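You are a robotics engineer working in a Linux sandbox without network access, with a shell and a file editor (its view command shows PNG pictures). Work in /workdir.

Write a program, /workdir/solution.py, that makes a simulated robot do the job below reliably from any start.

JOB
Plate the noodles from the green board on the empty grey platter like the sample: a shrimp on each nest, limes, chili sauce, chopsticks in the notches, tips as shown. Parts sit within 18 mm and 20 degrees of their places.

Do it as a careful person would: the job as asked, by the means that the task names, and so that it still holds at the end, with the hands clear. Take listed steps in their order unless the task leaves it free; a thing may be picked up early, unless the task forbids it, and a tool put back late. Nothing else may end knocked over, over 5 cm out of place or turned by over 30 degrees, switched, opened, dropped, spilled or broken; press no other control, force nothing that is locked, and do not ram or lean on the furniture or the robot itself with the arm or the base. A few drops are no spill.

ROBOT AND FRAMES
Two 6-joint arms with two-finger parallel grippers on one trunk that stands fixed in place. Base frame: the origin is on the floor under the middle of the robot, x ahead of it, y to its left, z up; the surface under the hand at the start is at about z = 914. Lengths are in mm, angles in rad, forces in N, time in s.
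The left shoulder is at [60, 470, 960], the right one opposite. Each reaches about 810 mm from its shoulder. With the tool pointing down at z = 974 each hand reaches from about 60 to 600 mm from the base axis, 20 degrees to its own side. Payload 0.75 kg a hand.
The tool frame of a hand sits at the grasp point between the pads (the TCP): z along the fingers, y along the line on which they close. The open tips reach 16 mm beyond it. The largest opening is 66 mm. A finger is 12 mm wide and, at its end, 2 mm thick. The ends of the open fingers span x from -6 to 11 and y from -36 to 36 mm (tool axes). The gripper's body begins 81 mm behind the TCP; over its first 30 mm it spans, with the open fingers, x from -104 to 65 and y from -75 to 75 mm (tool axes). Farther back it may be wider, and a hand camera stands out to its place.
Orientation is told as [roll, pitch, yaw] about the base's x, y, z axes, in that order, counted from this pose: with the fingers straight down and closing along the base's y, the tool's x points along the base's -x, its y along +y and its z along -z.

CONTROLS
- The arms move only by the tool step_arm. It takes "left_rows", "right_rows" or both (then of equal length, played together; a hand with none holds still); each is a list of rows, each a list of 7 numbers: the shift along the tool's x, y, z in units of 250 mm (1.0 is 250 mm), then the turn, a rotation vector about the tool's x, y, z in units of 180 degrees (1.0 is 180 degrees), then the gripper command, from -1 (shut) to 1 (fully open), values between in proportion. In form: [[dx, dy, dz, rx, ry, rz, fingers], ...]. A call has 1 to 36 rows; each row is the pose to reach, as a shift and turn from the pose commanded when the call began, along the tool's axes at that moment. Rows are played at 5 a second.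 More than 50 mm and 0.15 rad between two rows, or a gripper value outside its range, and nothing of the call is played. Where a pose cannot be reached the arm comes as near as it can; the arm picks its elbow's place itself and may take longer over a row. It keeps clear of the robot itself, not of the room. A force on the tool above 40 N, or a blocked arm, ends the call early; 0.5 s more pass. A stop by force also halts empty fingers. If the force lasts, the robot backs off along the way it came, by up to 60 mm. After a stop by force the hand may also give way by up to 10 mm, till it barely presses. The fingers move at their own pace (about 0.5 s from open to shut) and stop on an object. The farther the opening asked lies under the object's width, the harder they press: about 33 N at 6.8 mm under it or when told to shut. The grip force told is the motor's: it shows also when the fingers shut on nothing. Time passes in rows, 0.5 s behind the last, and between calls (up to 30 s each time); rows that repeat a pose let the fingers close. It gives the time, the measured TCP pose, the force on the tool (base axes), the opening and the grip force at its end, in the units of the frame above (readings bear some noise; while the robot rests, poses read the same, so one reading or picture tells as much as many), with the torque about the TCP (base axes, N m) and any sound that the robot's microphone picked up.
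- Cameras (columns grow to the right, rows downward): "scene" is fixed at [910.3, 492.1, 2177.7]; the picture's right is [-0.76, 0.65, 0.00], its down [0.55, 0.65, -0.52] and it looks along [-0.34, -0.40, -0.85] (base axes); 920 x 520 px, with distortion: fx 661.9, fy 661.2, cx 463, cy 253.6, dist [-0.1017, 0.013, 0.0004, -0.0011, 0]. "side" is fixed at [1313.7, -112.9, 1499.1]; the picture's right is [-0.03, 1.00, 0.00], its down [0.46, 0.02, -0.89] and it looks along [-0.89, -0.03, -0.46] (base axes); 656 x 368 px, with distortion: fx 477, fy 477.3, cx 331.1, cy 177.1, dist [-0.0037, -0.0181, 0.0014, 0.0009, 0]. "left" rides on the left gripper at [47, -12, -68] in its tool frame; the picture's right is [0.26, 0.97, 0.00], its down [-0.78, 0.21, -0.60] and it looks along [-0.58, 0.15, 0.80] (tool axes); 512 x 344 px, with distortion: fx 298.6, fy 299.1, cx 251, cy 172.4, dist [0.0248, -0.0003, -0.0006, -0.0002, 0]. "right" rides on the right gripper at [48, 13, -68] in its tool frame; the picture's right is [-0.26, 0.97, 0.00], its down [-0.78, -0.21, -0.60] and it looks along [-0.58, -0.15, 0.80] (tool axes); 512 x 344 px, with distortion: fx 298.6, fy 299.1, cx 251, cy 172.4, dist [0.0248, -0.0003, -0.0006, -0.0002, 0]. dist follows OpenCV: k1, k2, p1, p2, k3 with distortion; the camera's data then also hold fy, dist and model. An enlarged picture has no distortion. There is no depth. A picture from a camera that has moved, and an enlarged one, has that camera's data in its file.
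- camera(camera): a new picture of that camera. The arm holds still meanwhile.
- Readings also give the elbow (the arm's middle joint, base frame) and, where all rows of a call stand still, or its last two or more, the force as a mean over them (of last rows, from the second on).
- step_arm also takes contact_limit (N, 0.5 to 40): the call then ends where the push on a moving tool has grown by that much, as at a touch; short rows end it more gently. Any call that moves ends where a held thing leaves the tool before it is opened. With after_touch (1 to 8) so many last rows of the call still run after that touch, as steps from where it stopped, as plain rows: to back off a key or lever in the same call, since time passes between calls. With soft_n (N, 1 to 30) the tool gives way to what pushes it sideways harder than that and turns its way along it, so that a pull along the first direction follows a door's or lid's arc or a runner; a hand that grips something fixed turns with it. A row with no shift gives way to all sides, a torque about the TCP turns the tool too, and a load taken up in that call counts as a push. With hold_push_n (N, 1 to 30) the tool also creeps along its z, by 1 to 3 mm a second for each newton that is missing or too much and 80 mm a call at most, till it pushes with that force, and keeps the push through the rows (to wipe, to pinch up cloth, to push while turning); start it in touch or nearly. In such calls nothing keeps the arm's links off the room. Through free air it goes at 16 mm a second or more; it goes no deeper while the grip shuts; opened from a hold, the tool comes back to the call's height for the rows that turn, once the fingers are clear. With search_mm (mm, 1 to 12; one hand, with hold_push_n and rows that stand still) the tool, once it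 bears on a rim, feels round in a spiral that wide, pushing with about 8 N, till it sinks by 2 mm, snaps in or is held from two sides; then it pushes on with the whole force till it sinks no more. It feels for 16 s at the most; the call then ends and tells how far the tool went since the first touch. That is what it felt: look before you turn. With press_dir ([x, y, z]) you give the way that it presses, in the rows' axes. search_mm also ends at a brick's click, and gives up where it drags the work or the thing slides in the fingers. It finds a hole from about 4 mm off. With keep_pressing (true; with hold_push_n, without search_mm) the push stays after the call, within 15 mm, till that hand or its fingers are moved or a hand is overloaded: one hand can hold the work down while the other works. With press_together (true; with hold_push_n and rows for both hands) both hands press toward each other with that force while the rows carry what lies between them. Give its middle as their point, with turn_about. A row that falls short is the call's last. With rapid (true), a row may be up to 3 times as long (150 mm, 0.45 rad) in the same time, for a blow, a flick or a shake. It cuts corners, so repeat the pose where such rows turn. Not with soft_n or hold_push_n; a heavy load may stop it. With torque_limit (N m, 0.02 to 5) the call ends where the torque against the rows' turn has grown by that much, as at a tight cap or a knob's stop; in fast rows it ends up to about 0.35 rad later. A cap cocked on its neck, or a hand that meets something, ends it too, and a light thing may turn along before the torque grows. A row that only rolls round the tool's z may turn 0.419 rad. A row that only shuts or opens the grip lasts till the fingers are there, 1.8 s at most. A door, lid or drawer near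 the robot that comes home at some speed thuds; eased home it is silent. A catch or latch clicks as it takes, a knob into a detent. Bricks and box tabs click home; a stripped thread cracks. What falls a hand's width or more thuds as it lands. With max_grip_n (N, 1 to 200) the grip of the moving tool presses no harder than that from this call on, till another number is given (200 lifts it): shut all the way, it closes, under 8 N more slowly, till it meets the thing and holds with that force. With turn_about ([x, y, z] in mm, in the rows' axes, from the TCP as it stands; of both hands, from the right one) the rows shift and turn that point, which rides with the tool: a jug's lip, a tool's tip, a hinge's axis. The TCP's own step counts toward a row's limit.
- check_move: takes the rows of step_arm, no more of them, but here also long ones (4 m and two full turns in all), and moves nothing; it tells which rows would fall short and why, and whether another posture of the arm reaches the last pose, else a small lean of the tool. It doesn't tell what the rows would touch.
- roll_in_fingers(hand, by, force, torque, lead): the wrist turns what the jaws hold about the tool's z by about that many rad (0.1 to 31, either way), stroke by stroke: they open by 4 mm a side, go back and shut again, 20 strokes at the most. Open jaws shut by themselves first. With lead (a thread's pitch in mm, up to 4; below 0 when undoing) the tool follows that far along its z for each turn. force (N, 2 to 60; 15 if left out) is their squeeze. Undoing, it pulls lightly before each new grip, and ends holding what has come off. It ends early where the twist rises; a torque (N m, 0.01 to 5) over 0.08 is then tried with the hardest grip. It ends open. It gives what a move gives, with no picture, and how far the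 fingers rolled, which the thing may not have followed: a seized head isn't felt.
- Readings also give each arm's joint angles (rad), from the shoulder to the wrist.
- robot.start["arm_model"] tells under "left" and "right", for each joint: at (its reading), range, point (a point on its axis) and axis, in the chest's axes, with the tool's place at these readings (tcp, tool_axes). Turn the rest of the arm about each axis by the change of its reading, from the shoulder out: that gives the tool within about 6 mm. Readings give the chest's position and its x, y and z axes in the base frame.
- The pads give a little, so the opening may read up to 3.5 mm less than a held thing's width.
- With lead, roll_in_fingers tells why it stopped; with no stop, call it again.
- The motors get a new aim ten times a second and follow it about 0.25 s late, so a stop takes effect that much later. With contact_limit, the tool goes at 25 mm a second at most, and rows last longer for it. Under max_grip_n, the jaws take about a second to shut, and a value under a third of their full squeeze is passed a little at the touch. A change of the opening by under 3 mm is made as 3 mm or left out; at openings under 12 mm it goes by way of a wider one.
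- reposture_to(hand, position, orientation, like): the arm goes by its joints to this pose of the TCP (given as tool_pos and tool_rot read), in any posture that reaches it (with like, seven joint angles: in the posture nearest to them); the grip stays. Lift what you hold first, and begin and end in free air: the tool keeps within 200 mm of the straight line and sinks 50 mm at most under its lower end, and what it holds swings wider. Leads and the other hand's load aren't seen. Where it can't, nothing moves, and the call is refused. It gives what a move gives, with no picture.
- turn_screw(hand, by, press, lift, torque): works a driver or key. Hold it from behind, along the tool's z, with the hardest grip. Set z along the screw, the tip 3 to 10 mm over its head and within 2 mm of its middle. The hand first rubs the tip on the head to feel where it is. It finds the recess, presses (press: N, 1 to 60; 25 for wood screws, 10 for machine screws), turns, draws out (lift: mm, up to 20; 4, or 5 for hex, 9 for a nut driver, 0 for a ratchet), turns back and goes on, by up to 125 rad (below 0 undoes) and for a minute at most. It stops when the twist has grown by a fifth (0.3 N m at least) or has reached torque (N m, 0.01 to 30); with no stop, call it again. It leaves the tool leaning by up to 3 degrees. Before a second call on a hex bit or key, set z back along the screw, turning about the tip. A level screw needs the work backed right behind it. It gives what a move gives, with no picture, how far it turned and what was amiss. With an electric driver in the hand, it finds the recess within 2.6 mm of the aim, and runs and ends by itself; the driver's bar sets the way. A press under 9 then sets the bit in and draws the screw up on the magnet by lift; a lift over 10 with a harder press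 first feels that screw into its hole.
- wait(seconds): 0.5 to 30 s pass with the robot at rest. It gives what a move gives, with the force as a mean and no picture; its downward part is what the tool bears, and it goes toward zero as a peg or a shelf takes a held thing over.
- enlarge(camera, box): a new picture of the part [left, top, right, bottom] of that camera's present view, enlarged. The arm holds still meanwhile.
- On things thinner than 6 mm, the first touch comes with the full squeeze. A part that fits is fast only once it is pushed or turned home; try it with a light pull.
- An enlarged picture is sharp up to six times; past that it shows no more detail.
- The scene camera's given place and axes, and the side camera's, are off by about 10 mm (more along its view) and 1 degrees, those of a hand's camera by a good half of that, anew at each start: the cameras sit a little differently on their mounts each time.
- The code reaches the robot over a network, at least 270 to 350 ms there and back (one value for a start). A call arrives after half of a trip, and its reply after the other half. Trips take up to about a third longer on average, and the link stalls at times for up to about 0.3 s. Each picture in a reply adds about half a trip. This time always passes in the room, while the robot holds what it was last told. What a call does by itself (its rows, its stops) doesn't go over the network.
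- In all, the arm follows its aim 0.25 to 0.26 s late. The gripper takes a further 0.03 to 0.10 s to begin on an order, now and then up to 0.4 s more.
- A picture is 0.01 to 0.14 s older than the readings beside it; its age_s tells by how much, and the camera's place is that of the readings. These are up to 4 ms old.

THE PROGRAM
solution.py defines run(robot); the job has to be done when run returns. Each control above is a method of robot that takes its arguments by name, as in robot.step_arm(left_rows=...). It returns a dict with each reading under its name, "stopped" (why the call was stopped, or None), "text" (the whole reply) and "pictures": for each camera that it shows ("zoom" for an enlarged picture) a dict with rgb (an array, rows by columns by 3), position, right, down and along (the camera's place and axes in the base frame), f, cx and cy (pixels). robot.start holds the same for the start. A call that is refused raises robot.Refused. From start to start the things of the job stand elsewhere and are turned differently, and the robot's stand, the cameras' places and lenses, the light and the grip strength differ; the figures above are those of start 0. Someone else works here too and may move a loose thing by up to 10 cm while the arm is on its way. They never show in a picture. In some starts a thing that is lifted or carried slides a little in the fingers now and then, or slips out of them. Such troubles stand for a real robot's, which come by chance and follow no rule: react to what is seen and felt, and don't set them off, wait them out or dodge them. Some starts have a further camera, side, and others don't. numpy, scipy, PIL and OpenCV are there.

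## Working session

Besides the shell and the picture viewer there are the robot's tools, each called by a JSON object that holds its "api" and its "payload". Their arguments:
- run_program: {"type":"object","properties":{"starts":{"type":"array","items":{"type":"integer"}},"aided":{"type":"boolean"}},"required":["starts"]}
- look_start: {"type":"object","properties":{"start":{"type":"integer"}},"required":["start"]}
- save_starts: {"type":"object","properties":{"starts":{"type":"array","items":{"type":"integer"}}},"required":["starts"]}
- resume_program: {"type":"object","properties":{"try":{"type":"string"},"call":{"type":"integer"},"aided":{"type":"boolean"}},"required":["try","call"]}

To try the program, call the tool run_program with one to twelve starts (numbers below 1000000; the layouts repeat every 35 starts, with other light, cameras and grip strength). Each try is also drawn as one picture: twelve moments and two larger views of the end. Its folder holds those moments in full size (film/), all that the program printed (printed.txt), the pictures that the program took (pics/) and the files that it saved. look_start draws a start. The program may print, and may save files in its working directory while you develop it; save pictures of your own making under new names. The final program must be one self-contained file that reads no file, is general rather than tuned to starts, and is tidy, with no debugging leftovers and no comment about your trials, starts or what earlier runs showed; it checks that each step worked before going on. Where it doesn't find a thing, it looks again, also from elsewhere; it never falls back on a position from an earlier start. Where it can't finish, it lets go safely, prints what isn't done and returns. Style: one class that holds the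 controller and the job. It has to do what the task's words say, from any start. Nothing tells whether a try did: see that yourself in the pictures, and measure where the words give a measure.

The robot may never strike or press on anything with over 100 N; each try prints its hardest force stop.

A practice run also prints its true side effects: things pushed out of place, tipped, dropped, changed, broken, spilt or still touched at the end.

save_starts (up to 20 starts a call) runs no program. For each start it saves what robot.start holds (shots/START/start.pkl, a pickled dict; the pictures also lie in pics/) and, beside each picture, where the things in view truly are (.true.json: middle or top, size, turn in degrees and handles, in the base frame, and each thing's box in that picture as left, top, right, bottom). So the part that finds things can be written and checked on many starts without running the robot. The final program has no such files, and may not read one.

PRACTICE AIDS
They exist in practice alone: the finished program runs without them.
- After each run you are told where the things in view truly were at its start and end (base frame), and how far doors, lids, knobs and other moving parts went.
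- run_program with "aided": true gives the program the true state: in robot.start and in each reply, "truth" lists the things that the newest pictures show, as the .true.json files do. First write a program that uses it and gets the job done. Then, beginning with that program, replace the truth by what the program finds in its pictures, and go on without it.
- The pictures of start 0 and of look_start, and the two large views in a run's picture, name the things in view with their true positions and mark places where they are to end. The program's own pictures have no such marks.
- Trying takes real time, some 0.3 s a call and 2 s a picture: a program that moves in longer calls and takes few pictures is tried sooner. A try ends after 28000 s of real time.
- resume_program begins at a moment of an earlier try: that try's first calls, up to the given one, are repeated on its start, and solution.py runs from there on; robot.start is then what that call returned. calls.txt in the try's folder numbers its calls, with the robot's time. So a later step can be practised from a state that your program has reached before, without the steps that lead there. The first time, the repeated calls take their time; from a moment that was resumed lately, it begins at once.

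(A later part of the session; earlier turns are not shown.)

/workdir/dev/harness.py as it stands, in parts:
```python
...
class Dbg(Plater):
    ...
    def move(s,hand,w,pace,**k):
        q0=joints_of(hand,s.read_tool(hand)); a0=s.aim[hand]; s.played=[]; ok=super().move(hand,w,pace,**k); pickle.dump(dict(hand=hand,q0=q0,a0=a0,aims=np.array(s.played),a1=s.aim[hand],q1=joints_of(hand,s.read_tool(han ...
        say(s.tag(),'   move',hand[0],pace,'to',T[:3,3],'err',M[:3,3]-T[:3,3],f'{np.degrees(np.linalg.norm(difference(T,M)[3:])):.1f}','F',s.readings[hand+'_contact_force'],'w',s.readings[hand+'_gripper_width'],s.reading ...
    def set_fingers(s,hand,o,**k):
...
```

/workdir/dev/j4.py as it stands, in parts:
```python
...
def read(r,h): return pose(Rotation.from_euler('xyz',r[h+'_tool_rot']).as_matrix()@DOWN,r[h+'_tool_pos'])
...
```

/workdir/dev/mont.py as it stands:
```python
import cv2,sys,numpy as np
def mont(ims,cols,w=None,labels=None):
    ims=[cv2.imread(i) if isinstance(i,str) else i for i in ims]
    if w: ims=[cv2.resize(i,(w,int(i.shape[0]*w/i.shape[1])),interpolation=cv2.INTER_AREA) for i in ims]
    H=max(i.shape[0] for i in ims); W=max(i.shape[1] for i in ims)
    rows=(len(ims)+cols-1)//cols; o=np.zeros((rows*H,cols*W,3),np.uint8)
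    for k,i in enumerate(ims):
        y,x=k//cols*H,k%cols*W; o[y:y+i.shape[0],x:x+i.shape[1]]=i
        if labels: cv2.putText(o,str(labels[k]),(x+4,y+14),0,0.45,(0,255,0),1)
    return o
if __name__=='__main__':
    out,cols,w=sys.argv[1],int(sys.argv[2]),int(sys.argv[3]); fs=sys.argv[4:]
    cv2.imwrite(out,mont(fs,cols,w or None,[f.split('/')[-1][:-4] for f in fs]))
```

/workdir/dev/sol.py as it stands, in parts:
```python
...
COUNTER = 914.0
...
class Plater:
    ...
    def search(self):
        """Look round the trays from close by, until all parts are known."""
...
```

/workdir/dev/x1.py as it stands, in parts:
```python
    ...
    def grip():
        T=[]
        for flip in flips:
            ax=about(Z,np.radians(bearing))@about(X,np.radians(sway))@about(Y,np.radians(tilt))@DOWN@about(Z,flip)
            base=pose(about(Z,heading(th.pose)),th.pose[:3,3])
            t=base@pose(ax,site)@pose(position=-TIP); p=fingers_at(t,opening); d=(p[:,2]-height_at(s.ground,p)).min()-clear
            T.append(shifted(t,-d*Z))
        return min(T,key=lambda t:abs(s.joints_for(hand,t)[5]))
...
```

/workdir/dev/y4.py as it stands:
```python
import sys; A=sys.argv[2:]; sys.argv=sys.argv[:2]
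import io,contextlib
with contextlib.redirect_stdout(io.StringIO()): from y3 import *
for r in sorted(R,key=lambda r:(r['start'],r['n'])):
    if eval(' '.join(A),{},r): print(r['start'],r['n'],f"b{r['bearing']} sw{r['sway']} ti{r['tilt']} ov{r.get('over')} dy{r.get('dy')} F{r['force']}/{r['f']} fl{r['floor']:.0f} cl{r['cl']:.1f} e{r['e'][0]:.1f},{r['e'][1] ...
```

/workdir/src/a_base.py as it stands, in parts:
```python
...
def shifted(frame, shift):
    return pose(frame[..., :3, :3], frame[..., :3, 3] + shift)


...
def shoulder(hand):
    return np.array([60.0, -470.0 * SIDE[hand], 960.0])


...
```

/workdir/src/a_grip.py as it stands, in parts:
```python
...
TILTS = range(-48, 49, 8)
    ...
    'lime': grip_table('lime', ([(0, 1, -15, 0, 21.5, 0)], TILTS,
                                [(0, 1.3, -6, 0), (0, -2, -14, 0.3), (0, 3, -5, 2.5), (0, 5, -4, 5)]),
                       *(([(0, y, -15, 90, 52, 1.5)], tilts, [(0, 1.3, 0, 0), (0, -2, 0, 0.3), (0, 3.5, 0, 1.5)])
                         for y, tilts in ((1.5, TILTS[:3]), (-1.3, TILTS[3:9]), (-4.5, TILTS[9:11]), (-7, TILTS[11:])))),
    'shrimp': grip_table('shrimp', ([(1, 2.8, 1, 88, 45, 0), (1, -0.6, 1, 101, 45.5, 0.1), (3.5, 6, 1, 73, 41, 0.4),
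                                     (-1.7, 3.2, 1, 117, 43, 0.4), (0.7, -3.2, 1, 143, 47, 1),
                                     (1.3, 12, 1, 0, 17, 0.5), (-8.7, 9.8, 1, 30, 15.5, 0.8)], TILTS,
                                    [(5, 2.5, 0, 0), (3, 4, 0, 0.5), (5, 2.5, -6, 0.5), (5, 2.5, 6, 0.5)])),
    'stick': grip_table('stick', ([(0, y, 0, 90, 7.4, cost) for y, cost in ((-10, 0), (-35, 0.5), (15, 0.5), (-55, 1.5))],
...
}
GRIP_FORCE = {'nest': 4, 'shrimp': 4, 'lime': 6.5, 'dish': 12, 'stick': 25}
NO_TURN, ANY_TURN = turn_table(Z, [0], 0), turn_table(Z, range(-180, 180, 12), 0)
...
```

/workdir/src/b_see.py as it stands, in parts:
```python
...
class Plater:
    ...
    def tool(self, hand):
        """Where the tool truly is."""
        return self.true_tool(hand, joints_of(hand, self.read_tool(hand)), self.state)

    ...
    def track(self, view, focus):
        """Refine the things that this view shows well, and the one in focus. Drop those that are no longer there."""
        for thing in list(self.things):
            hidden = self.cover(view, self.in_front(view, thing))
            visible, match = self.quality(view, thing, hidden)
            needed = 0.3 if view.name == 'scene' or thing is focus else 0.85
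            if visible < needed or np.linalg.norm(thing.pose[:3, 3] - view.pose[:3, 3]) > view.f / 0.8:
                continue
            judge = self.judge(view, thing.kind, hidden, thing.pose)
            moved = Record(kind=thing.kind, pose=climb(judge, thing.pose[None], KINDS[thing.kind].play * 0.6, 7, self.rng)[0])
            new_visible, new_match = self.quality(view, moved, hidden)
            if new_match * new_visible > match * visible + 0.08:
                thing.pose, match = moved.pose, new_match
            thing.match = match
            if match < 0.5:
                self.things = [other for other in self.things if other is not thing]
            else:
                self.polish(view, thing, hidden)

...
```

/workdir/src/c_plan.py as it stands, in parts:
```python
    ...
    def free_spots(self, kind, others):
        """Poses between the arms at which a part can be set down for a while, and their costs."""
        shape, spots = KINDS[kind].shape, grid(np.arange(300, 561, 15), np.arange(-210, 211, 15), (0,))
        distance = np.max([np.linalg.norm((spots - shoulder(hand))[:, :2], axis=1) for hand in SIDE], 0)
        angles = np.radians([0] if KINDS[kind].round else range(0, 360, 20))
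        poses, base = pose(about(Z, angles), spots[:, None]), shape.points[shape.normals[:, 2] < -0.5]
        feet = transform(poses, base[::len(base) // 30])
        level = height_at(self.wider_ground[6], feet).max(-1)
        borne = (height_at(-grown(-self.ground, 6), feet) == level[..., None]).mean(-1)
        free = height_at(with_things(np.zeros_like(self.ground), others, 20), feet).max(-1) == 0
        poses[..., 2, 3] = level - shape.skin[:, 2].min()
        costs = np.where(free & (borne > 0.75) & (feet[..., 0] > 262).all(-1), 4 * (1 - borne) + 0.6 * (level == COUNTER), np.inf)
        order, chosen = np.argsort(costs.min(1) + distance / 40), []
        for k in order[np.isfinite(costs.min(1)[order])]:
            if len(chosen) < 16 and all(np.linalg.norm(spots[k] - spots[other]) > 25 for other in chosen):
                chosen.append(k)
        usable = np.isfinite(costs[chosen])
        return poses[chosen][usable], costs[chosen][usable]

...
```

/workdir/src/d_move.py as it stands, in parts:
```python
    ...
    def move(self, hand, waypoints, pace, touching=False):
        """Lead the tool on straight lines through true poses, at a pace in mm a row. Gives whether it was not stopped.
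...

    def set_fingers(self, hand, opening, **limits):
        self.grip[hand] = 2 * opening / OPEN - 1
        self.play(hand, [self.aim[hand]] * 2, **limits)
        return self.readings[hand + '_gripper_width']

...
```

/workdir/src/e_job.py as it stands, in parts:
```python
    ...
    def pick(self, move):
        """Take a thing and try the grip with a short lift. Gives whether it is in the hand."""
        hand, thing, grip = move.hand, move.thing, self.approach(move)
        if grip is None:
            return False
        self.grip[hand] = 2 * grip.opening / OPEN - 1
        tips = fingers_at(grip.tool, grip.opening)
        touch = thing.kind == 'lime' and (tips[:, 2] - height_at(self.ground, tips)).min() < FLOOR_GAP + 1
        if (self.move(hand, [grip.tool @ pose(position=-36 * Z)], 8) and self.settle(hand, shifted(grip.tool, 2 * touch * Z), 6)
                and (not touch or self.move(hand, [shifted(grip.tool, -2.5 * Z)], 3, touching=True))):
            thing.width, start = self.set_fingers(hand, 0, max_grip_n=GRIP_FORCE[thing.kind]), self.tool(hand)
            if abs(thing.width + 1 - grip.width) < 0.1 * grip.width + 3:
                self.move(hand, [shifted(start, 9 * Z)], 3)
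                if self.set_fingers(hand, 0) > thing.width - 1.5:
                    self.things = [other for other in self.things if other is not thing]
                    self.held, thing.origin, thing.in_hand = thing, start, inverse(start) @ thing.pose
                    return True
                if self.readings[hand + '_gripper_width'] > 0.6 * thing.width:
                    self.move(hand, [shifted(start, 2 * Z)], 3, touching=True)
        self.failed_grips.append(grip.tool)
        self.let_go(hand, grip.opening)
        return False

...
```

```bash
cd /workdir/dev && python3 y4.py 019 "kind=='lime' and bearing==0 and start in(5,7,10,12)" | sed 's/b0 //; s/ e[-0-9.,]* / /' | awk '{printf "%s | ",$0; if(NR%2==0)print ""}'
```

```text
5 58 sw-14 ti40 ov4.0 F4.5/5.6 fl924 cl0.8 t-0.0,-3.7,-2.3 19.2 19.2 19.2 ok | 5 87 sw-6 ti24 ov1.5 F9.0/6.5 fl924 cl0.8 t-0.6,-1.2,-1.1 20.4 20.4 20.4 ok | 
5 102 sw-6 ti0 ov4.0 F9.0/7.1 fl924 cl0.3 t0.3,-3.1,-2.0 21.5 21.5 21.5 ok | 5 117 sw-2 ti-24 ov1.5 F4.5/3.7 fl924 cl1.1 t-0.4,-1.3,-2.8 21.5 17.8 EARLY | 
5 138 sw-14 ti8 ov1.5 F4.5/4.5 fl924 cl0.5 t-0.7,-3.7,-2.0 19.2 19.2 19.2 ok | 5 151 sw-14 ti24 ov1.5 F4.5/3.4 fl924 cl1.2 t-0.6,-0.3,-1.0 19.2 19.2 18.5 ok | 
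5 165 sw-6 ti-8 ov4.0 F4.5/6.0 fl924 cl0.6 t-0.5,-4.7,-2.6 20.4 20.4 20.4 ok | 5 178 sw-14 ti40 ov4.0 F9.0/6.7 fl924 cl0.9 t-0.5,-3.0,-2.0 19.2 19.2 18.5 ok | 
5 266 sw-10 ti-8 ov4.0 F6.5/5.4 fl924 cl0.6 t-0.4,-2.9,-2.3 19.6 19.6 19.6 ok | 5 279 sw-6 ti40 ov1.5 F4.5/5.5 fl924 cl1.1 t-0.7,-1.5,-0.9 20.7 20.7 20.7 ok | 
5 292 sw-14 ti-24 ov1.5 F6.5/7.0 fl924 cl0.8 t0.0,-1.2,-1.2 17.8 0.0 EARLY | 5 330 sw-2 ti40 ov4.0 F9.0/8.3 fl924 cl0.7 t-0.9,-2.6,-2.6 21.1 20.7 20.7 ok | 
5 354 sw-6 ti-8 ov4.0 F4.5/5.9 fl924 cl0.4 t-0.5,-2.8,-3.6 20.7 20.7 20.7 ok | 5 367 sw-14 ti8 ov1.5 F6.5/5.3 fl924 cl0.4 t-0.5,-1.1,-1.4 19.2 19.2 19.2 ok | 
5 381 sw-2 ti8 ov4.0 F4.5/3.1 fl924 cl0.5 t-0.6,-4.3,-2.9 22.6 15.5 EARLY | 5 402 sw-2 ti-8 ov1.5 F4.5/5.2 fl924 cl0.6 t-0.3,-1.4,-2.2 21.1 14.4 EARLY | 
5 491 sw-2 ti0 ov4.0 F6.5/5.7 fl924 cl0.4 t0.1,-2.8,-3.0 22.2 14.4 EARLY | 5 529 sw-6 ti0 ov4.0 F9.0/8.3 fl924 cl0.2 t-0.4,-4.9,-2.0 21.5 21.1 21.1 ok | 
5 543 sw-14 ti24 ov4.0 F4.5/6.2 fl924 cl0.8 t-0.2,-4.5,-2.5 19.2 19.2 19.2 ok | 5 557 sw-14 ti40 ov4.0 F6.5/5.1 fl924 cl1.5 t0.4,-3.0,-2.1 19.6 19.6 19.6 ok | 
5 572 sw-2 ti24 ov4.0 F4.5/4.6 fl924 cl1.2 t0.1,-4.0,-3.7 21.5 21.1 21.1 ok | 5 587 sw-10 ti-24 ov1.5 F6.5/5.3 fl924 cl1.1 t0.2,-0.9,-1.9 18.1 8.9 EARLY | 
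5 598 sw-2 ti-8 ov1.5 F6.5/5.1 fl924 cl0.4 t-0.2,-2.6,-1.9 21.1 13.7 11.1 ok | 5 623 sw-2 ti-8 ov1.5 F4.5/4.5 fl924 cl0.8 t-0.3,-0.7,-1.7 21.5 14.1 EARLY | 
7 46 sw-14 ti-24 ov1.5 F6.5/6.6 fl934 cl2.0 t-0.9,-2.3,-3.0 18.7 17.6 17.6 ok | 7 82 sw-2 ti-8 ov1.5 F9.0/6.9 fl934 cl1.5 t-1.2,-2.9,-2.8 21.3 20.7 20.7 ok | 
7 95 sw-2 ti-8 ov1.5 F4.5/4.5 fl934 cl1.3 t-0.9,-3.6,-3.0 22.0 13.9 EARLY | 7 106 sw-6 ti24 ov1.5 F4.5/5.9 fl934 cl1.7 t-0.1,-3.0,-2.2 20.2 20.0 20.0 ok | 
7 133 sw-14 ti-8 ov1.5 F6.5/5.8 fl934 cl1.7 t0.1,-2.4,-1.9 18.9 9.2 EARLY | 7 145 sw-14 ti24 ov1.5 F4.5/4.7 fl934 cl1.6 t-0.2,-5.4,-2.2 19.1 0.0 EARLY | 
7 155 sw-14 ti-24 ov1.5 F4.5/4.1 fl934 cl1.7 t-0.6,-2.1,-1.5 19.1 13.0 13.0 ok | 7 170 sw-6 ti-8 ov1.5 F6.5/5.2 fl934 cl1.7 t0.6,-0.9,-1.2 21.1 21.1 21.1 ok | 
7 183 sw-6 ti-40 ov1.5 F9.0/6.3 fl934 cl1.9 t0.3,-1.5,-1.3 20.9 20.9 20.9 ok | 7 268 sw-6 ti24 ov1.5 F6.5/4.5 fl934 cl1.8 t-0.7,-4.3,-3.3 20.5 20.5 20.5 ok | 
7 281 sw-10 ti0 ov4.0 F9.0/6.0 fl934 cl1.2 t-0.8,-5.5,-4.9 20.5 20.2 19.6 ok | 7 309 sw-6 ti0 ov4.0 F6.5/4.6 fl934 cl1.4 t-0.7,-4.8,-3.5 21.6 21.6 21.6 ok | 
7 332 sw-6 ti-40 ov1.5 F6.5/7.5 fl934 cl1.6 t0.5,-2.0,-1.0 20.9 20.9 20.9 ok | 7 345 sw-14 ti-8 ov4.0 F6.5/5.4 fl934 cl1.3 t-0.7,-3.6,-4.0 19.6 11.4 EARLY | 
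7 355 sw-10 ti-24 ov1.5 F4.5/6.2 fl934 cl1.4 t-0.6,-2.4,-2.4 20.0 19.6 19.6 ok | 7 383 sw-2 ti-8 ov1.5 F4.5/3.7 fl934 cl2.0 t-0.7,-0.3,-1.8 22.0 14.3 EARLY | 
7 393 sw-10 ti0 ov1.5 F4.5/3.8 fl934 cl1.3 t-0.7,-3.8,-3.9 20.9 14.1 EARLY | 7 492 sw-14 ti8 ov1.5 F9.0/7.1 fl934 cl1.8 t-0.8,-3.4,-2.8 18.9 19.1 19.1 ok | 
7 557 sw-6 ti-40 ov4.0 F6.5/4.3 fl934 cl1.7 t0.1,-1.8,-1.4 21.1 21.1 21.1 ok | 7 585 sw-10 ti8 ov1.5 F4.5/5.8 fl934 cl1.4 t-0.4,-4.4,-2.7 19.8 19.8 19.8 ok | 
10 57 sw-14 ti-24 ov4.0 F9.0/6.8 fl934 cl1.0 t0.8,-5.6,-3.0 18.9 17.8 17.8 ok | 10 71 sw-2 ti-8 ov4.0 F6.5/4.7 fl934 cl0.7 t-0.5,-5.4,-2.8 21.3 20.8 20.8 ok | 
10 84 sw-2 ti-24 ov1.5 F4.5/5.1 fl934 cl0.8 t-0.0,-2.5,-2.4 21.6 21.3 21.3 ok | 10 108 sw-10 ti-8 ov4.0 F6.5/5.1 fl934 cl1.0 t-0.9,-6.7,-3.9 20.2 20.0 20.0 ok | 
10 121 sw-2 ti-8 ov4.0 F6.5/6.2 fl934 cl1.0 t-1.0,-5.4,-5.7 21.6 21.3 21.3 ok | 10 134 sw-14 ti-8 ov1.5 F6.5/4.8 fl934 cl1.1 t-0.7,-0.6,-0.9 16.2 16.2 16.2 ok | 
10 161 sw-2 ti-8 ov4.0 F6.5/4.1 fl934 cl0.7 t-0.6,-6.3,-4.1 21.9 20.8 20.8 ok | 10 188 sw-2 ti0 ov1.5 F4.5/6.0 fl934 cl1.8 t-1.0,0.1,-1.5 21.9 21.6 21.6 ok | 
10 278 sw-6 ti-40 ov1.5 F6.5/7.8 fl934 cl1.1 t0.2,-1.4,-2.4 20.8 20.8 20.8 ok | 10 291 sw-10 ti-40 ov4.0 F6.5/5.4 fl934 cl1.0 t0.1,-2.5,-2.0 20.0 19.7 19.7 ok | 
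10 305 sw-10 ti40 ov1.5 F4.5/3.9 fl934 cl0.8 t0.6,-1.9,-2.6 20.2 20.2 20.2 ok | 10 343 sw-6 ti-24 ov4.0 F9.0/6.8 fl934 cl1.1 t0.4,-3.8,-2.9 20.8 20.8 20.8 ok | 
10 368 sw-14 ti-40 ov1.5 F6.5/5.5 fl934 cl2.5 t0.1,-0.7,-1.7 17.8 16.5 16.5 ok | 10 382 sw-2 ti0 ov1.5 F4.5/2.9 fl934 cl1.2 t-1.0,-0.5,-2.9 22.7 14.3 EARLY | 
10 393 sw-14 ti-40 ov1.5 F4.5/5.0 fl934 cl1.8 t-0.0,-0.6,-1.3 17.8 17.0 17.0 ok | 10 477 sw-2 ti-40 ov4.0 F9.0/5.8 fl934 cl1.1 t-0.5,-2.6,-3.0 21.6 21.3 21.3 ok | 
10 490 sw-14 ti40 ov1.5 F4.5/6.0 fl934 cl2.0 t0.7,-0.9,-1.4 19.2 19.2 19.2 ok | 10 517 sw-14 ti40 ov4.0 F6.5/4.7 fl934 cl1.1 t-0.3,-2.7,-3.3 19.4 19.7 19.7 ok | 
10 546 sw-6 ti-40 ov1.5 F6.5/7.0 fl934 cl1.9 t-1.2,-0.8,-1.1 20.0 20.0 20.0 ok | 10 574 sw-6 ti-8 ov1.5 F4.5/4.7 fl934 cl2.5 t-0.9,-1.1,-2.0 20.8 21.1 21.1 ok | 
12 88 sw-10 ti24 ov1.5 F4.5/6.0 fl934 cl0.1 t-0.7,-2.5,-1.9 19.8 19.8 19.8 ok | 12 117 sw-14 ti24 ov1.5 F6.5/7.5 fl934 cl0.3 t-0.4,-1.9,-1.9 18.3 18.3 18.3 ok | 
12 131 sw-10 ti0 ov1.5 F4.5/3.7 fl934 cl2.4 t-0.8,-1.2,-0.2 17.2 0.0 EARLY | 12 143 sw-2 ti24 ov4.0 F4.5/4.1 fl934 cl-0.2 t0.7,-5.4,-2.9 22.0 21.3 20.0 ok | 
12 181 sw-10 ti40 ov4.0 F6.5/6.7 fl934 cl0.6 t-0.3,-3.5,-2.8 20.0 20.0 20.0 ok | 12 196 sw-6 ti40 ov4.0 F4.5/6.3 fl934 cl0.4 t0.5,-2.7,-1.8 20.5 20.7 20.5 ok | 
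12 293 sw-6 ti40 ov1.5 F9.0/7.3 fl934 cl1.0 t-0.0,-2.1,-2.7 20.5 20.5 20.5 ok | 12 307 sw-6 ti40 ov1.5 F4.5/2.7 fl934 cl1.2 t0.2,-1.0,-0.3 21.1 21.1 21.1 ok | 
12 321 sw-2 ti24 ov4.0 F6.5/6.7 fl934 cl0.3 t1.4,-5.7,-3.1 21.3 20.9 20.9 ok | 12 334 sw-10 ti40 ov4.0 F9.0/6.9 fl934 cl0.8 t0.2,-2.7,-3.3 20.0 20.0 20.0 ok | 
12 348 sw-2 ti8 ov4.0 F9.0/5.6 fl934 cl0.0 t-1.0,-5.0,-4.0 21.3 20.5 20.5 ok | 12 375 sw-6 ti40 ov1.5 F6.5/7.3 fl934 cl1.4 t0.1,-1.2,-1.4 20.5 20.5 20.5 ok | 
12 390 sw-6 ti0 ov1.5 F4.5/3.5 fl934 cl0.4 t0.1,-5.3,0.3 21.6 21.6 21.6 ok | 12 404 sw-14 ti24 ov4.0 F9.0/5.6 fl934 cl0.5 t-0.1,-3.9,-2.4 18.9 19.1 19.1 ok | 
12 418 sw-10 ti40 ov4.0 F4.5/6.0 fl934 cl1.0 t-0.9,-1.7,-2.3 20.0 20.0 20.0 ok | 12 432 sw-2 ti40 ov1.5 F4.5/4.3 fl934 cl1.1 t0.4,-2.2,-1.8 22.0 15.8 15.8 ok | 
12 523 sw-14 ti40 ov1.5 F6.5/5.8 fl934 cl1.5 t0.3,-2.1,-2.1 18.9 18.9 18.9 ok | 12 536 sw-6 ti40 ov1.5 F6.5/6.3 fl934 cl1.5 t0.3,-1.4,-1.0 20.7 20.7 20.7 ok | 
12 551 sw-6 ti0 ov4.0 F6.5/7.2 fl934 cl0.5 t1.4,-1.6,0.0 18.3 18.3 18.3 ok | 12 577 sw-10 ti40 ov4.0 F9.0/6.2 fl934 cl1.4 t-0.0,-1.6,-2.3 19.8 19.8 19.8 ok | 
12 605 sw-6 ti24 ov4.0 F9.0/9.3 fl934 cl0.6 t0.4,-5.4,-2.0 20.5 20.5 20.5 ok | 
```

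```bash
cd /workdir/dev && python3 y4.py 019 "kind=='shrimp' and res<2" | sed 's/ovNone//'; python3 - <<'E'
import sys; sys.argv=['','019']
import io,contextlib
with contextlib.redirect_stdout(io.StringIO()): from y3 import *
np.set_printoptions(precision=1,suppress=True,linewidth=200)
import re
for b in(0,30,73,88,101,117):
  for d in(3,7):
    S=[r for r in R if r['kind']=='shrimp' and r['bearing']==b and r['depth']==d and r['res']==2]
    T=np.array([[float(re.search(r'tilt \d+/(\d+)',r['truth'])[1]),r['ws'][0],r['ws'][0]-r['ws'][2],*np.degrees(r['turn'][3:])] for r in S if r['truth']])
    print(b,d,len(S),'true tilt',np.percentile(T[:,0],[50,90,100]),'w',np.percentile(T[:,1],[0,50,100]),'dw',np.percentile(T[:,2],[50,90,100]),'turn sd',T[:,3:].std(0))
E
cat ../runs/019_start*/dbg.txt | python3 -c "
import sys,re,numpy as np
D={}
for l in sys.stdin:
    m=re.search(r'move . (\d+) to \[.*?\] err \[(.*?)\]',l)
    if m and 'stopped' not in l: D.setdefault(int(m[1]),[]).append(np.array(m[2].split(),float))
for k,v in sorted(D.items()): v=np.array(v); n=np.linalg.norm(v,axis=1); print(k,len(v),v.mean(0).round(1),np.percentile(n,[50,90,97]).round(1))"
```

```text
0 147 b30 sw0 ti0  F5.5/3.9 fl922 cl2.3 e-0.9,-0.5 t-0.4,-0.4,-2.2 11.3 0.0 EARLY
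0 171 b30 sw0 ti-32  F5.5/4.1 fl932 cl4.3 e0.8,-0.5 t-1.4,-1.4,-2.6 17.4 0.3 EARLY
0 230 b30 sw0 ti32  F4.0/2.8 fl922 cl2.1 e-0.6,0.3 t-0.6,-0.6,-1.4 12.5 0.0 EARLY
0 253 b30 sw0 ti0  F5.5/26.4 fl922 cl1.4 e0.7,0.7 t0.4,0.4,-1.1 0.0 0.0 EARLY
0 289 b30 sw0 ti-32  F5.5/4.3 fl932 cl3.4 e0.3,-1.5 t-3.1,-3.1,-2.8 20.9 0.0 EARLY
0 353 b73 sw0 ti-16  F4.0/25.6 fl922 cl2.1 e-1.2,0.6 t0.1,0.1,-0.6 0.0 0.0 EARLY
0 560 b117 sw0 ti0  F5.5/26.1 fl922 cl3.3 e-0.1,0.1 t-0.6,-0.6,-3.1 0.0 0.0 EARLY
0 570 b117 sw0 ti16  F4.0/3.9 fl922 cl-0.0 e-2.5,3.4 t-7.6,-7.6,-6.4 16.8 0.0 EARLY
0 620 b73 sw0 ti32  F5.5/0.2 fl922 cl4.3 e-0.5,0.4 t0.2,0.2,-0.1 29.0 0.0 EARLY
3 515 b73 sw0 ti32  F4.0/2.2 fl932 cl4.2 e0.4,0.4 t0.1,0.1,-0.0 40.6 35.5 EARLY
4 327 b0 sw0 ti-16  F5.5/5.5 fl932 cl1.2 e-1.3,0.0 t0.1,0.1,0.1 19.5 20.3 0.8 LATE
4 507 b30 sw0 ti-16  F5.5/4.0 fl932 cl8.1 e1.5,2.3 t-4.1,-4.1,-3.7 16.8 0.0 EARLY
5 193 b30 sw0 ti32  F4.0/2.8 fl932 cl6.3 e2.0,-0.9 t-2.5,-2.5,-3.7 22.2 0.0 EARLY
7 210 b73 sw0 ti16  F5.5/0.0 fl922 cl2.9 e0.2,0.8 t0.2,0.2,-0.7 0.0 0.0 EARLY
7 219 b101 sw0 ti-16  F5.5/5.4 fl922 cl2.4 e-0.2,0.2 t-0.6,-0.6,-1.0 41.8 41.8 13.2 LATE
8 235 b30 sw0 ti32  F5.5/5.2 fl932 cl3.6 e-0.0,-1.6 t-2.5,-2.5,-2.4 18.9 0.0 EARLY
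10 439 b73 sw0 ti32  F4.0/4.6 fl932 cl1.0 e-0.3,0.7 t-4.2,-4.2,-1.4 24.0 6.2 EARLY
0 3 15 true tilt [0.  3.6 5. ] w [15.1 18.9 19.9] dw [0.  0.3 0.4] turn sd [8.7 3.1 6.4]
0 7 10 true tilt [0.  1.1 2. ] w [18.7 19.9 20.7] dw [0.  0.  0.4] turn sd [3.2 2.4 7.5]
30 3 17 true tilt [0.  0.4 1. ] w [17.2 17.8 18.6] dw [0.  0.6 0.9] turn sd [6.2 6.9 7.2]
30 7 16 true tilt [ 1.  5. 12.] w [17.6 18.1 19.6] dw [0.1 0.9 2.1] turn sd [6.3 4.4 4.5]
73 3 15 true tilt [0.  0.6 1. ] w [39.6 40.2 40.8] dw [0.  0.  0.3] turn sd [2.7 3.1 1.7]
73 7 9 true tilt [0. 0. 0.] w [39.6 40.3 40.9] dw [0.  0.5 1.1] turn sd [3.1 4.  3.3]
88 3 14 true tilt [0. 0. 0.] w [41.7 42.5 43. ] dw [0. 0. 0.] turn sd [3.5 6.2 2.1]
88 7 14 true tilt [0. 0. 0.] w [41.7 42.3 48. ] dw [0.  0.2 6.4] turn sd [3.7 5.8 3.7]
101 3 16 true tilt [0.  0.5 2. ] w [41.7 42.5 42.9] dw [0. 0. 0.] turn sd [5.  2.9 2.6]
101 7 13 true tilt [0. 0. 4.] w [41.7 42.3 42.9] dw [0. 0. 0.] turn sd [3.8 4.8 3.1]
117 3 17 true tilt [0.  0.4 4. ] w [41.4 41.9 42.5] dw [0.  0.1 0.4] turn sd [4.  4.5 2.6]
117 7 15 true tilt [ 0.  0. 10.] w [41.4 41.8 43.7] dw [0.  0.1 2. ] turn sd [2.8 4.1 1.9]
3 518 [ 0.3 -0.2  0.6] [1.8 3.8 4.4]
4 292 [ 0.6 -0.3  1.4] [1.8 3.  3.7]
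6 752 [ 0.4 -0.2  0.7] [1.6 2.9 4. ]
8 388 [ 0.4 -0.1  1. ] [1.8 3.2 3.8]
10 388 [ 0.3 -0.2  1.7] [ 1.6  8.4 14.1]
24 294 [-0.2  0.  -0.6] [1.5 3.1 3.9]
36 413 [ 0.3 -0.3  0.7] [1.9 3.7 5.2]
42 226 [ 0.  -0.1  0.5] [1.8 3.7 5. ]
```

```bash
cd /workdir && grep -E "shrimp \[(39|40|41)|see left" runs/019_start0/dbg.txt | awk '/see left/{n=$1} /shrimp/{print n,$0}' | tr -s ' ' | sed 's/\[[34][0-9. ]*9[0-9. ]*\]//' | cut -c1-90 | awk '{printf "%s | ",$0; if(NR%2==0)print ""}' | head -40; ls runs/019_start0/v{14[0-9],25[0-9],35[0-9],55[0-9],56[0-9],61[0-9]}.jpg 2>/dev/null| xargs -n1 basename | tr '\n' ' '
```

```text
 NEW shrimp  m1.01 e0.75 err [ 1.04 -0.2 -1.05] yaw 2 tilt 5/0  | [118 upd shrimp  by 3.5/8 m0.79 e0.38 err [-0.95 -2.22 0.62] yaw -6 tilt 0/0 | 
[128 upd shrimp  by 2.9/7 m0.80 e0.48 err [-1.56 0.53 0.62] yaw -6 tilt 0/0 | [130 upd shrimp  by 2.0/2 m0.80 e0.50 err [-0.41 1.15 0.62] yaw -4 tilt 0/0 | 
[142 upd shrimp  by 4.8/0 m0.86 e0.51 err [-0.09 0.99 0.62] yaw -4 tilt 0/0 | [144 upd shrimp  by 1.5/8 m0.83 e0.48 err [-0.7 -0.17 0.74] yaw -3 tilt 8/0 | 
[152 upd shrimp  by 3.4/3 m0.83 e0.50 err [-1.51 -0.92 1.62] yaw -2 tilt 6/0 | [189 upd shrimp  by 2.6/2 m0.62 e0.40 err [0.47 0.5 0.62] yaw -2 tilt 0/0  | 
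[227 upd shrimp  by 3.3/6 m0.77 e0.44 err [-1.4 -0.84 0.62] yaw -4 tilt 0/0 | [235 upd shrimp  by 3.7/1 m0.69 e0.58 err [-0.89 -0.48 3.69] yaw -2 tilt 0/0 | 
[237 upd shrimp  by 3.3/1 m0.88 e0.60 err [0.01 0.49 0.62] yaw -3 tilt 0/0 | [248 upd shrimp  by 4.8/4 m0.91 e0.51 err [-0.02 1. 0.62] yaw -1 tilt 0/0 | 
[250 upd shrimp  by 0.1/1 m0.88 e0.72 err [0.03 1.05 0.62] yaw -2 tilt 0/0 | [257 upd shrimp  by 6.0/10 m0.96 e0.63 err [0.85 0.65 1.93] yaw -1 tilt 10/0 | 
[322 upd shrimp  by 1.3/4 m0.85 e0.53 err [0. 0.67 0.62] yaw -2 tilt 0/0 | [334 upd shrimp  by 5.6/3 m0.80 e0.43 err [-0.22 0.69 0.62] yaw -3 tilt 0/0 | 
[336 upd shrimp  by 0.2/0 m0.88 e0.65 err [0.04 0.86 0.62] yaw -2 tilt 0/0 | [347 upd shrimp  by 3.6/2 m0.86 e0.46 err [0.11 1.03 0.62] yaw -4 tilt 0/0 | 
[349 upd shrimp  by 0.6/1 m0.90 e0.49 err [0.6 1.3 0.62] yaw -3 tilt 0/0 | [384 upd shrimp  by 2.0/1 m0.90 e0.50 err [0.74 0.82 0.62] yaw -4 tilt 0/0 | 
[386 upd shrimp  by 1.3/1 m0.88 e0.51 err [0.63 2.04 0.62] yaw -5 tilt 0/0 | [397 upd shrimp  by 2.6/6 m0.87 e0.52 err [-0.33 2.4 0.62] yaw 1 tilt 0/0 | 
[397 upd shrimp  by 2.8/2 m0.99 e0.73 err [1.81 0.49 0.62] yaw 3 tilt 0/0 | [437 upd shrimp  by 1.9/6 m0.91 e0.46 err [-0.38 0.75 0.62] yaw -5 tilt 0/0 | 
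[449 upd shrimp  by 1.6/1 m0.88 e0.53 err [0.82 1.41 0.62] yaw -4 tilt 0/0 | [454 upd shrimp  by 3.4/5 m0.86 e0.38 err [ 1.56 -2.1 0.62] yaw 1 tilt 0/0 | 
[465 upd shrimp  by 1.4/0 m0.85 e0.29 err [ 2. -2.56 0.62] yaw 1 tilt 0/0 | [467 upd shrimp  by 3.2/4 m0.83 e0.48 err [0.62 0.53 0.62] yaw -3 tilt 0/0 | 
[478 upd shrimp  by 5.6/6 m0.80 e0.51 err [-0.92 0.57 0.62] yaw -6 tilt 0/0 | [491 upd shrimp  by 3.0/6 m0.91 e0.79 err [2.28 1.22 0.62] yaw -0 tilt 0/0 | 
[518 upd shrimp  by 1.0/1 m0.83 e0.69 err [1.7 1.18 0.62] yaw 0 tilt 0/0 | [530 upd shrimp  by 2.7/1 m0.84 e0.62 err [1.68 1.13 0.62] yaw -1 tilt 0/0 | 
[532 upd shrimp  by 0.3/2 m0.76 e0.50 err [1.49 0.78 0.62] yaw 0 tilt 0/0 | [542 upd shrimp  by 1.9/0 m0.85 e0.43 err [0.28 0.4 0.62] yaw -3 tilt 0/0 | 
[544 upd shrimp  by 0.3/0 m0.83 e0.56 err [0.1 0.54 0.62] yaw -3 tilt 0/0 | [555 upd shrimp  by 2.7/0 m0.91 e0.54 err [0.23 1.4 0.62] yaw -4 tilt 0/0 | 
[557 upd shrimp  by 0.3/1 m0.83 e0.57 err [0.58 1.64 0.62] yaw -3 tilt 0/0 | [564 upd shrimp  by 8.2/7 m0.87 e0.58 err [0.02 0.78 0.62] yaw -5 tilt 0/0 | 
[566 upd shrimp  by 0.1/1 m0.87 e0.60 err [0.15 0.77 0.62] yaw -4 tilt 0/0 | [575 upd shrimp  by 0.6/5 m0.93 e0.58 err [0.69 0.81 0.62] yaw -5 tilt 0/0 | 
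[617 upd shrimp  by 2.3/1 m0.87 e0.28 err [ 1.8 -1.31 0.62] yaw -0 tilt 0/0 | [625 upd shrimp  by 7.6/5 m0.76 e0.10 err [ 2.15 -8.93 0.62] yaw -13 tilt 0/0 | 
v142.jpg v144.jpg v250.jpg v257.jpg v259.jpg v357.jpg v359.jpg v551.jpg v555.jpg v557.jpg v564.jpg v566.jpg v610.jpg v611.jpg v612.jpg v613.jpg v614.jpg v615.jpg v617.jpg 
```

```bash
cd /workdir && python3 dev/mont.py dev/a.png 2 512 runs/019_start0/v{250,257,557,564}.jpg; awk '/^\[557 /,/^\[564 /' runs/019_start0/dbg.txt | grep -v TRIAL | cut -c1-150
```

```text
[557 1190s]   see left b9  
        upd shrimp [399.21 382.26 921.62] by 0.3/1 m0.83 e0.57 err [0.58 1.64 0.62] yaw -3 tilt 0/0
[558 1192s]    move l 8 to [404.28 378.24 978.  ] err [ 1.33 -0.47  1.98] 0.2 F [0.3, -0.3, 1.8] w 53.9 0.1   
[559 1194s]    move l 6 to [404.28 378.24 942.  ] err [ 0.2  -0.05  1.51] 0.1 F [1.3, -0.5, 2.1] w 53.9 0.0   
[560 1195s]    move l 6 to [404.28 378.24 942.  ] err [ 0.1  -0.05  1.31] 0.1 F [0.6, 0.2, 2.0] w 53.9 0.0   
[561 1200s]    fingers 0 -> 0.0 26.1 
[562 1201s]    fingers 55 -> 54.8 0.0 
[563 1203s]    move l 10 to [404.74 377.94 992.01] err [-1.22  0.41 -1.93] 0.1 F [0.4, -0.8, -2.8] w 54.8 0.1   
[564 1203s]   see left b9  
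```

View /workdir/dev/a.png

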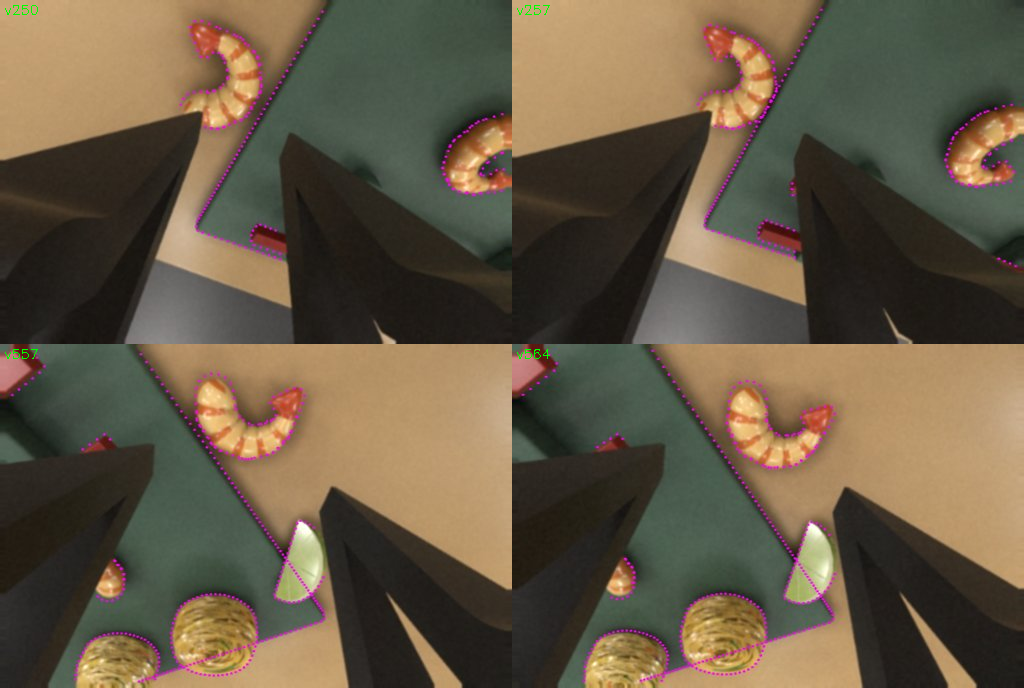

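```bash
cd /workdir && cat > dev/ed.py <<'E'
def sub(f,a,b):
    f='/workdir/src/'+f if '/' not in f else f
    s=open(f).read(); assert s.count(a)==1,(f,a,s.count(a)); open(f,'w').write(s.replace(a,b))
E
cd dev && python3 - <<'E'
from ed import sub
sub('a_grip.py','''[(0, 1.3, -6, 0), (0, -2, -14, 0.3), (0, 3, -5, 2.5), (0, 5, -4, 5)]),''','''[(0, 1.3, -7, 0), (0, -2, -12, 0.6), (0, 3, -6, 2.5), (0, 5, -5, 4.5)]),''')
sub('a_grip.py','''90, 52, 1.5)], tilts''','''90, 52, 3)], tilts''')
sub('a_grip.py','''([(1, 2.8, 1, 88, 45, 0), (1, -0.6, 1, 101, 45.5, 0.1), (3.5, 6, 1, 73, 41, 0.4),
                                     (-1.7, 3.2, 1, 117, 43, 0.4), (0.7, -3.2, 1, 143, 47, 1),
                                     (1.3, 12, 1, 0, 17, 0.5), (-8.7, 9.8, 1, 30, 15.5, 0.8)], TILTS,
                                    [(5, 2.5, 0, 0), (3, 4, 0, 0.5), (5, 2.5, -6, 0.5), (5, 2.5, 6, 0.5)])),''','''([(1, 2.8, 1, 88, 44, 0), (1, -0.6, 1, 101, 44, 0.1), (3.5, 6, 1, 73, 41, 0.5),
                                     (-1.7, 3.2, 1, 117, 43, 0.3), (0.7, -3.2, 1, 143, 47, 1.5)], TILTS,
                                    [(5, 2.5, 0, 0), (3, 4, 0, 0.3), (5, 2.5, -6, 0.5), (5, 2.5, 6, 0.5)]),
                         ([(1.3, 12, 1, 0, 18, 2.5)], TILTS, [(3, 4, 0, 0)])),''')
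sub('a_grip.py',"'shrimp': 4, 'lime': 6.5,","'shrimp': 4.5, 'lime': 9,")
sub('d_move.py','''    def set_fingers(self''','''    def upward_push(self, hand):
        """The push from below on the tool as the shoulder feels it: of all joints, it shows the least friction."""
        arm = (self.tool(hand)[:3, 3] - shoulder(hand)) / 1000
        moment = np.cross(arm, self.readings[hand + '_contact_force']) + self.readings[hand + '_ft_torque']
        return np.cross(Z, moment) @ arm / (arm[:2] @ arm[:2])

    def touch_down(self, hand, target):
        """Go on a little past the target, until the floor is felt. Gives whether the tool was not stopped."""
        for depth in (1.5, 3, 4.5, 6):
            if not self.move(hand, [shifted(target, -depth * Z)], 3, touching=True):
                return False
            if self.upward_push(hand) > 3.5:
                break
        return True

    def set_fingers(self''')
sub('e_job.py','''                and (not touch or self.move(hand, [shifted(grip.tool, -2.5 * Z)], 3, touching=True))):''','''                and (not touch or self.touch_down(hand, grip.tool))):''')
sub('c_plan.py','''        costs = np.where(free & (borne > 0.75) & (feet[..., 0] > 262).all(-1), 4 * (1 - borne) + 0.6 * (level == COUNTER), np.inf)
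''','''        costs = 4 * (1 - borne) + 0.6 * (level == COUNTER) + np.maximum(310 - feet[..., 0].min(-1), 0) / 30
        costs = np.where(free & (borne > 0.75) & (feet[..., 0] > 262).all(-1), costs, np.inf)
''')
sub('b_see.py','''            if match < 0.5:
''','''            if match < (0.25 if thing.kind == 'nest' else 0.5):
''')
sub('/workdir/dev/harness.py',"'F',s.readings[hand+'_contact_force'],","f'up {s.upward_push(hand):.1f}',")
E
./mk.sh; printf "import sys; sys.path.insert(0,'/workdir/dev')\nfrom harness import run\n" > ../solution.py; python3 k1.py 0 3 4 12 | tail -4 | cut -c1-420
```

```text
0 11 17 16s neR4[40,40] neL2[24,24] neL>4[0,0] neR0[0,0] shL>3[8,8,w44] shR0[8,8,w44] shR3[25,25,w43] shL2[32,32,w44] liL>4[23,17,w22] liR1[17,17,w22] liL>8[48,48,w22] liR1[17,17,w22] diR0[16,16] stL>4[0,0] stR1[8,13] stL>4[0,0] stR1[0,10]
3 11 16 12s neL1[5,24] neL0[0,0] neL>2[0,0] neR0[8,8] shL0[8,8,w44] shL>3[0,0,w44] shR0[16,16,w44] shL>2[0,0,w44] shR0[8,8,w44] liL1[17,17,w22] liL6[16,16,w52] diL3[22,40] stL>7[32,32] stR1[0,0] stL>6[32,32] stR0[0,10]
4 11 19 24s neL>3[8,8] neR0[8,8] neL>3[8,8] neR0[8,8] neL>3[16,16] neR0[0,0] shL>3[0,0,w44] shR0[0,0,w44] shL>3[0,0,w44] shR0[0,0,w44] shL>3[0,0,w44] shR0[0,0,w44] liL>3[17,17,w22] liR0[7,7,w22] diR1[24,24] stL>3[0,0] stR0[0,10] stL>3[0,0] stR0[8,8] STUCK ['lime']
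12 11 13 11s neL1[13,32] neL1[15,32] neL2[24,24] shL2[15,40,w44] shL2[32,32,w44] shL2[24,24,w44] liL>3[11,11,w22] liR0[7,7,w22] liL>3[7,7,w22] liR0[7,7,w22] diR2[32,32] stL6[48,51] stL6[48,51]
```

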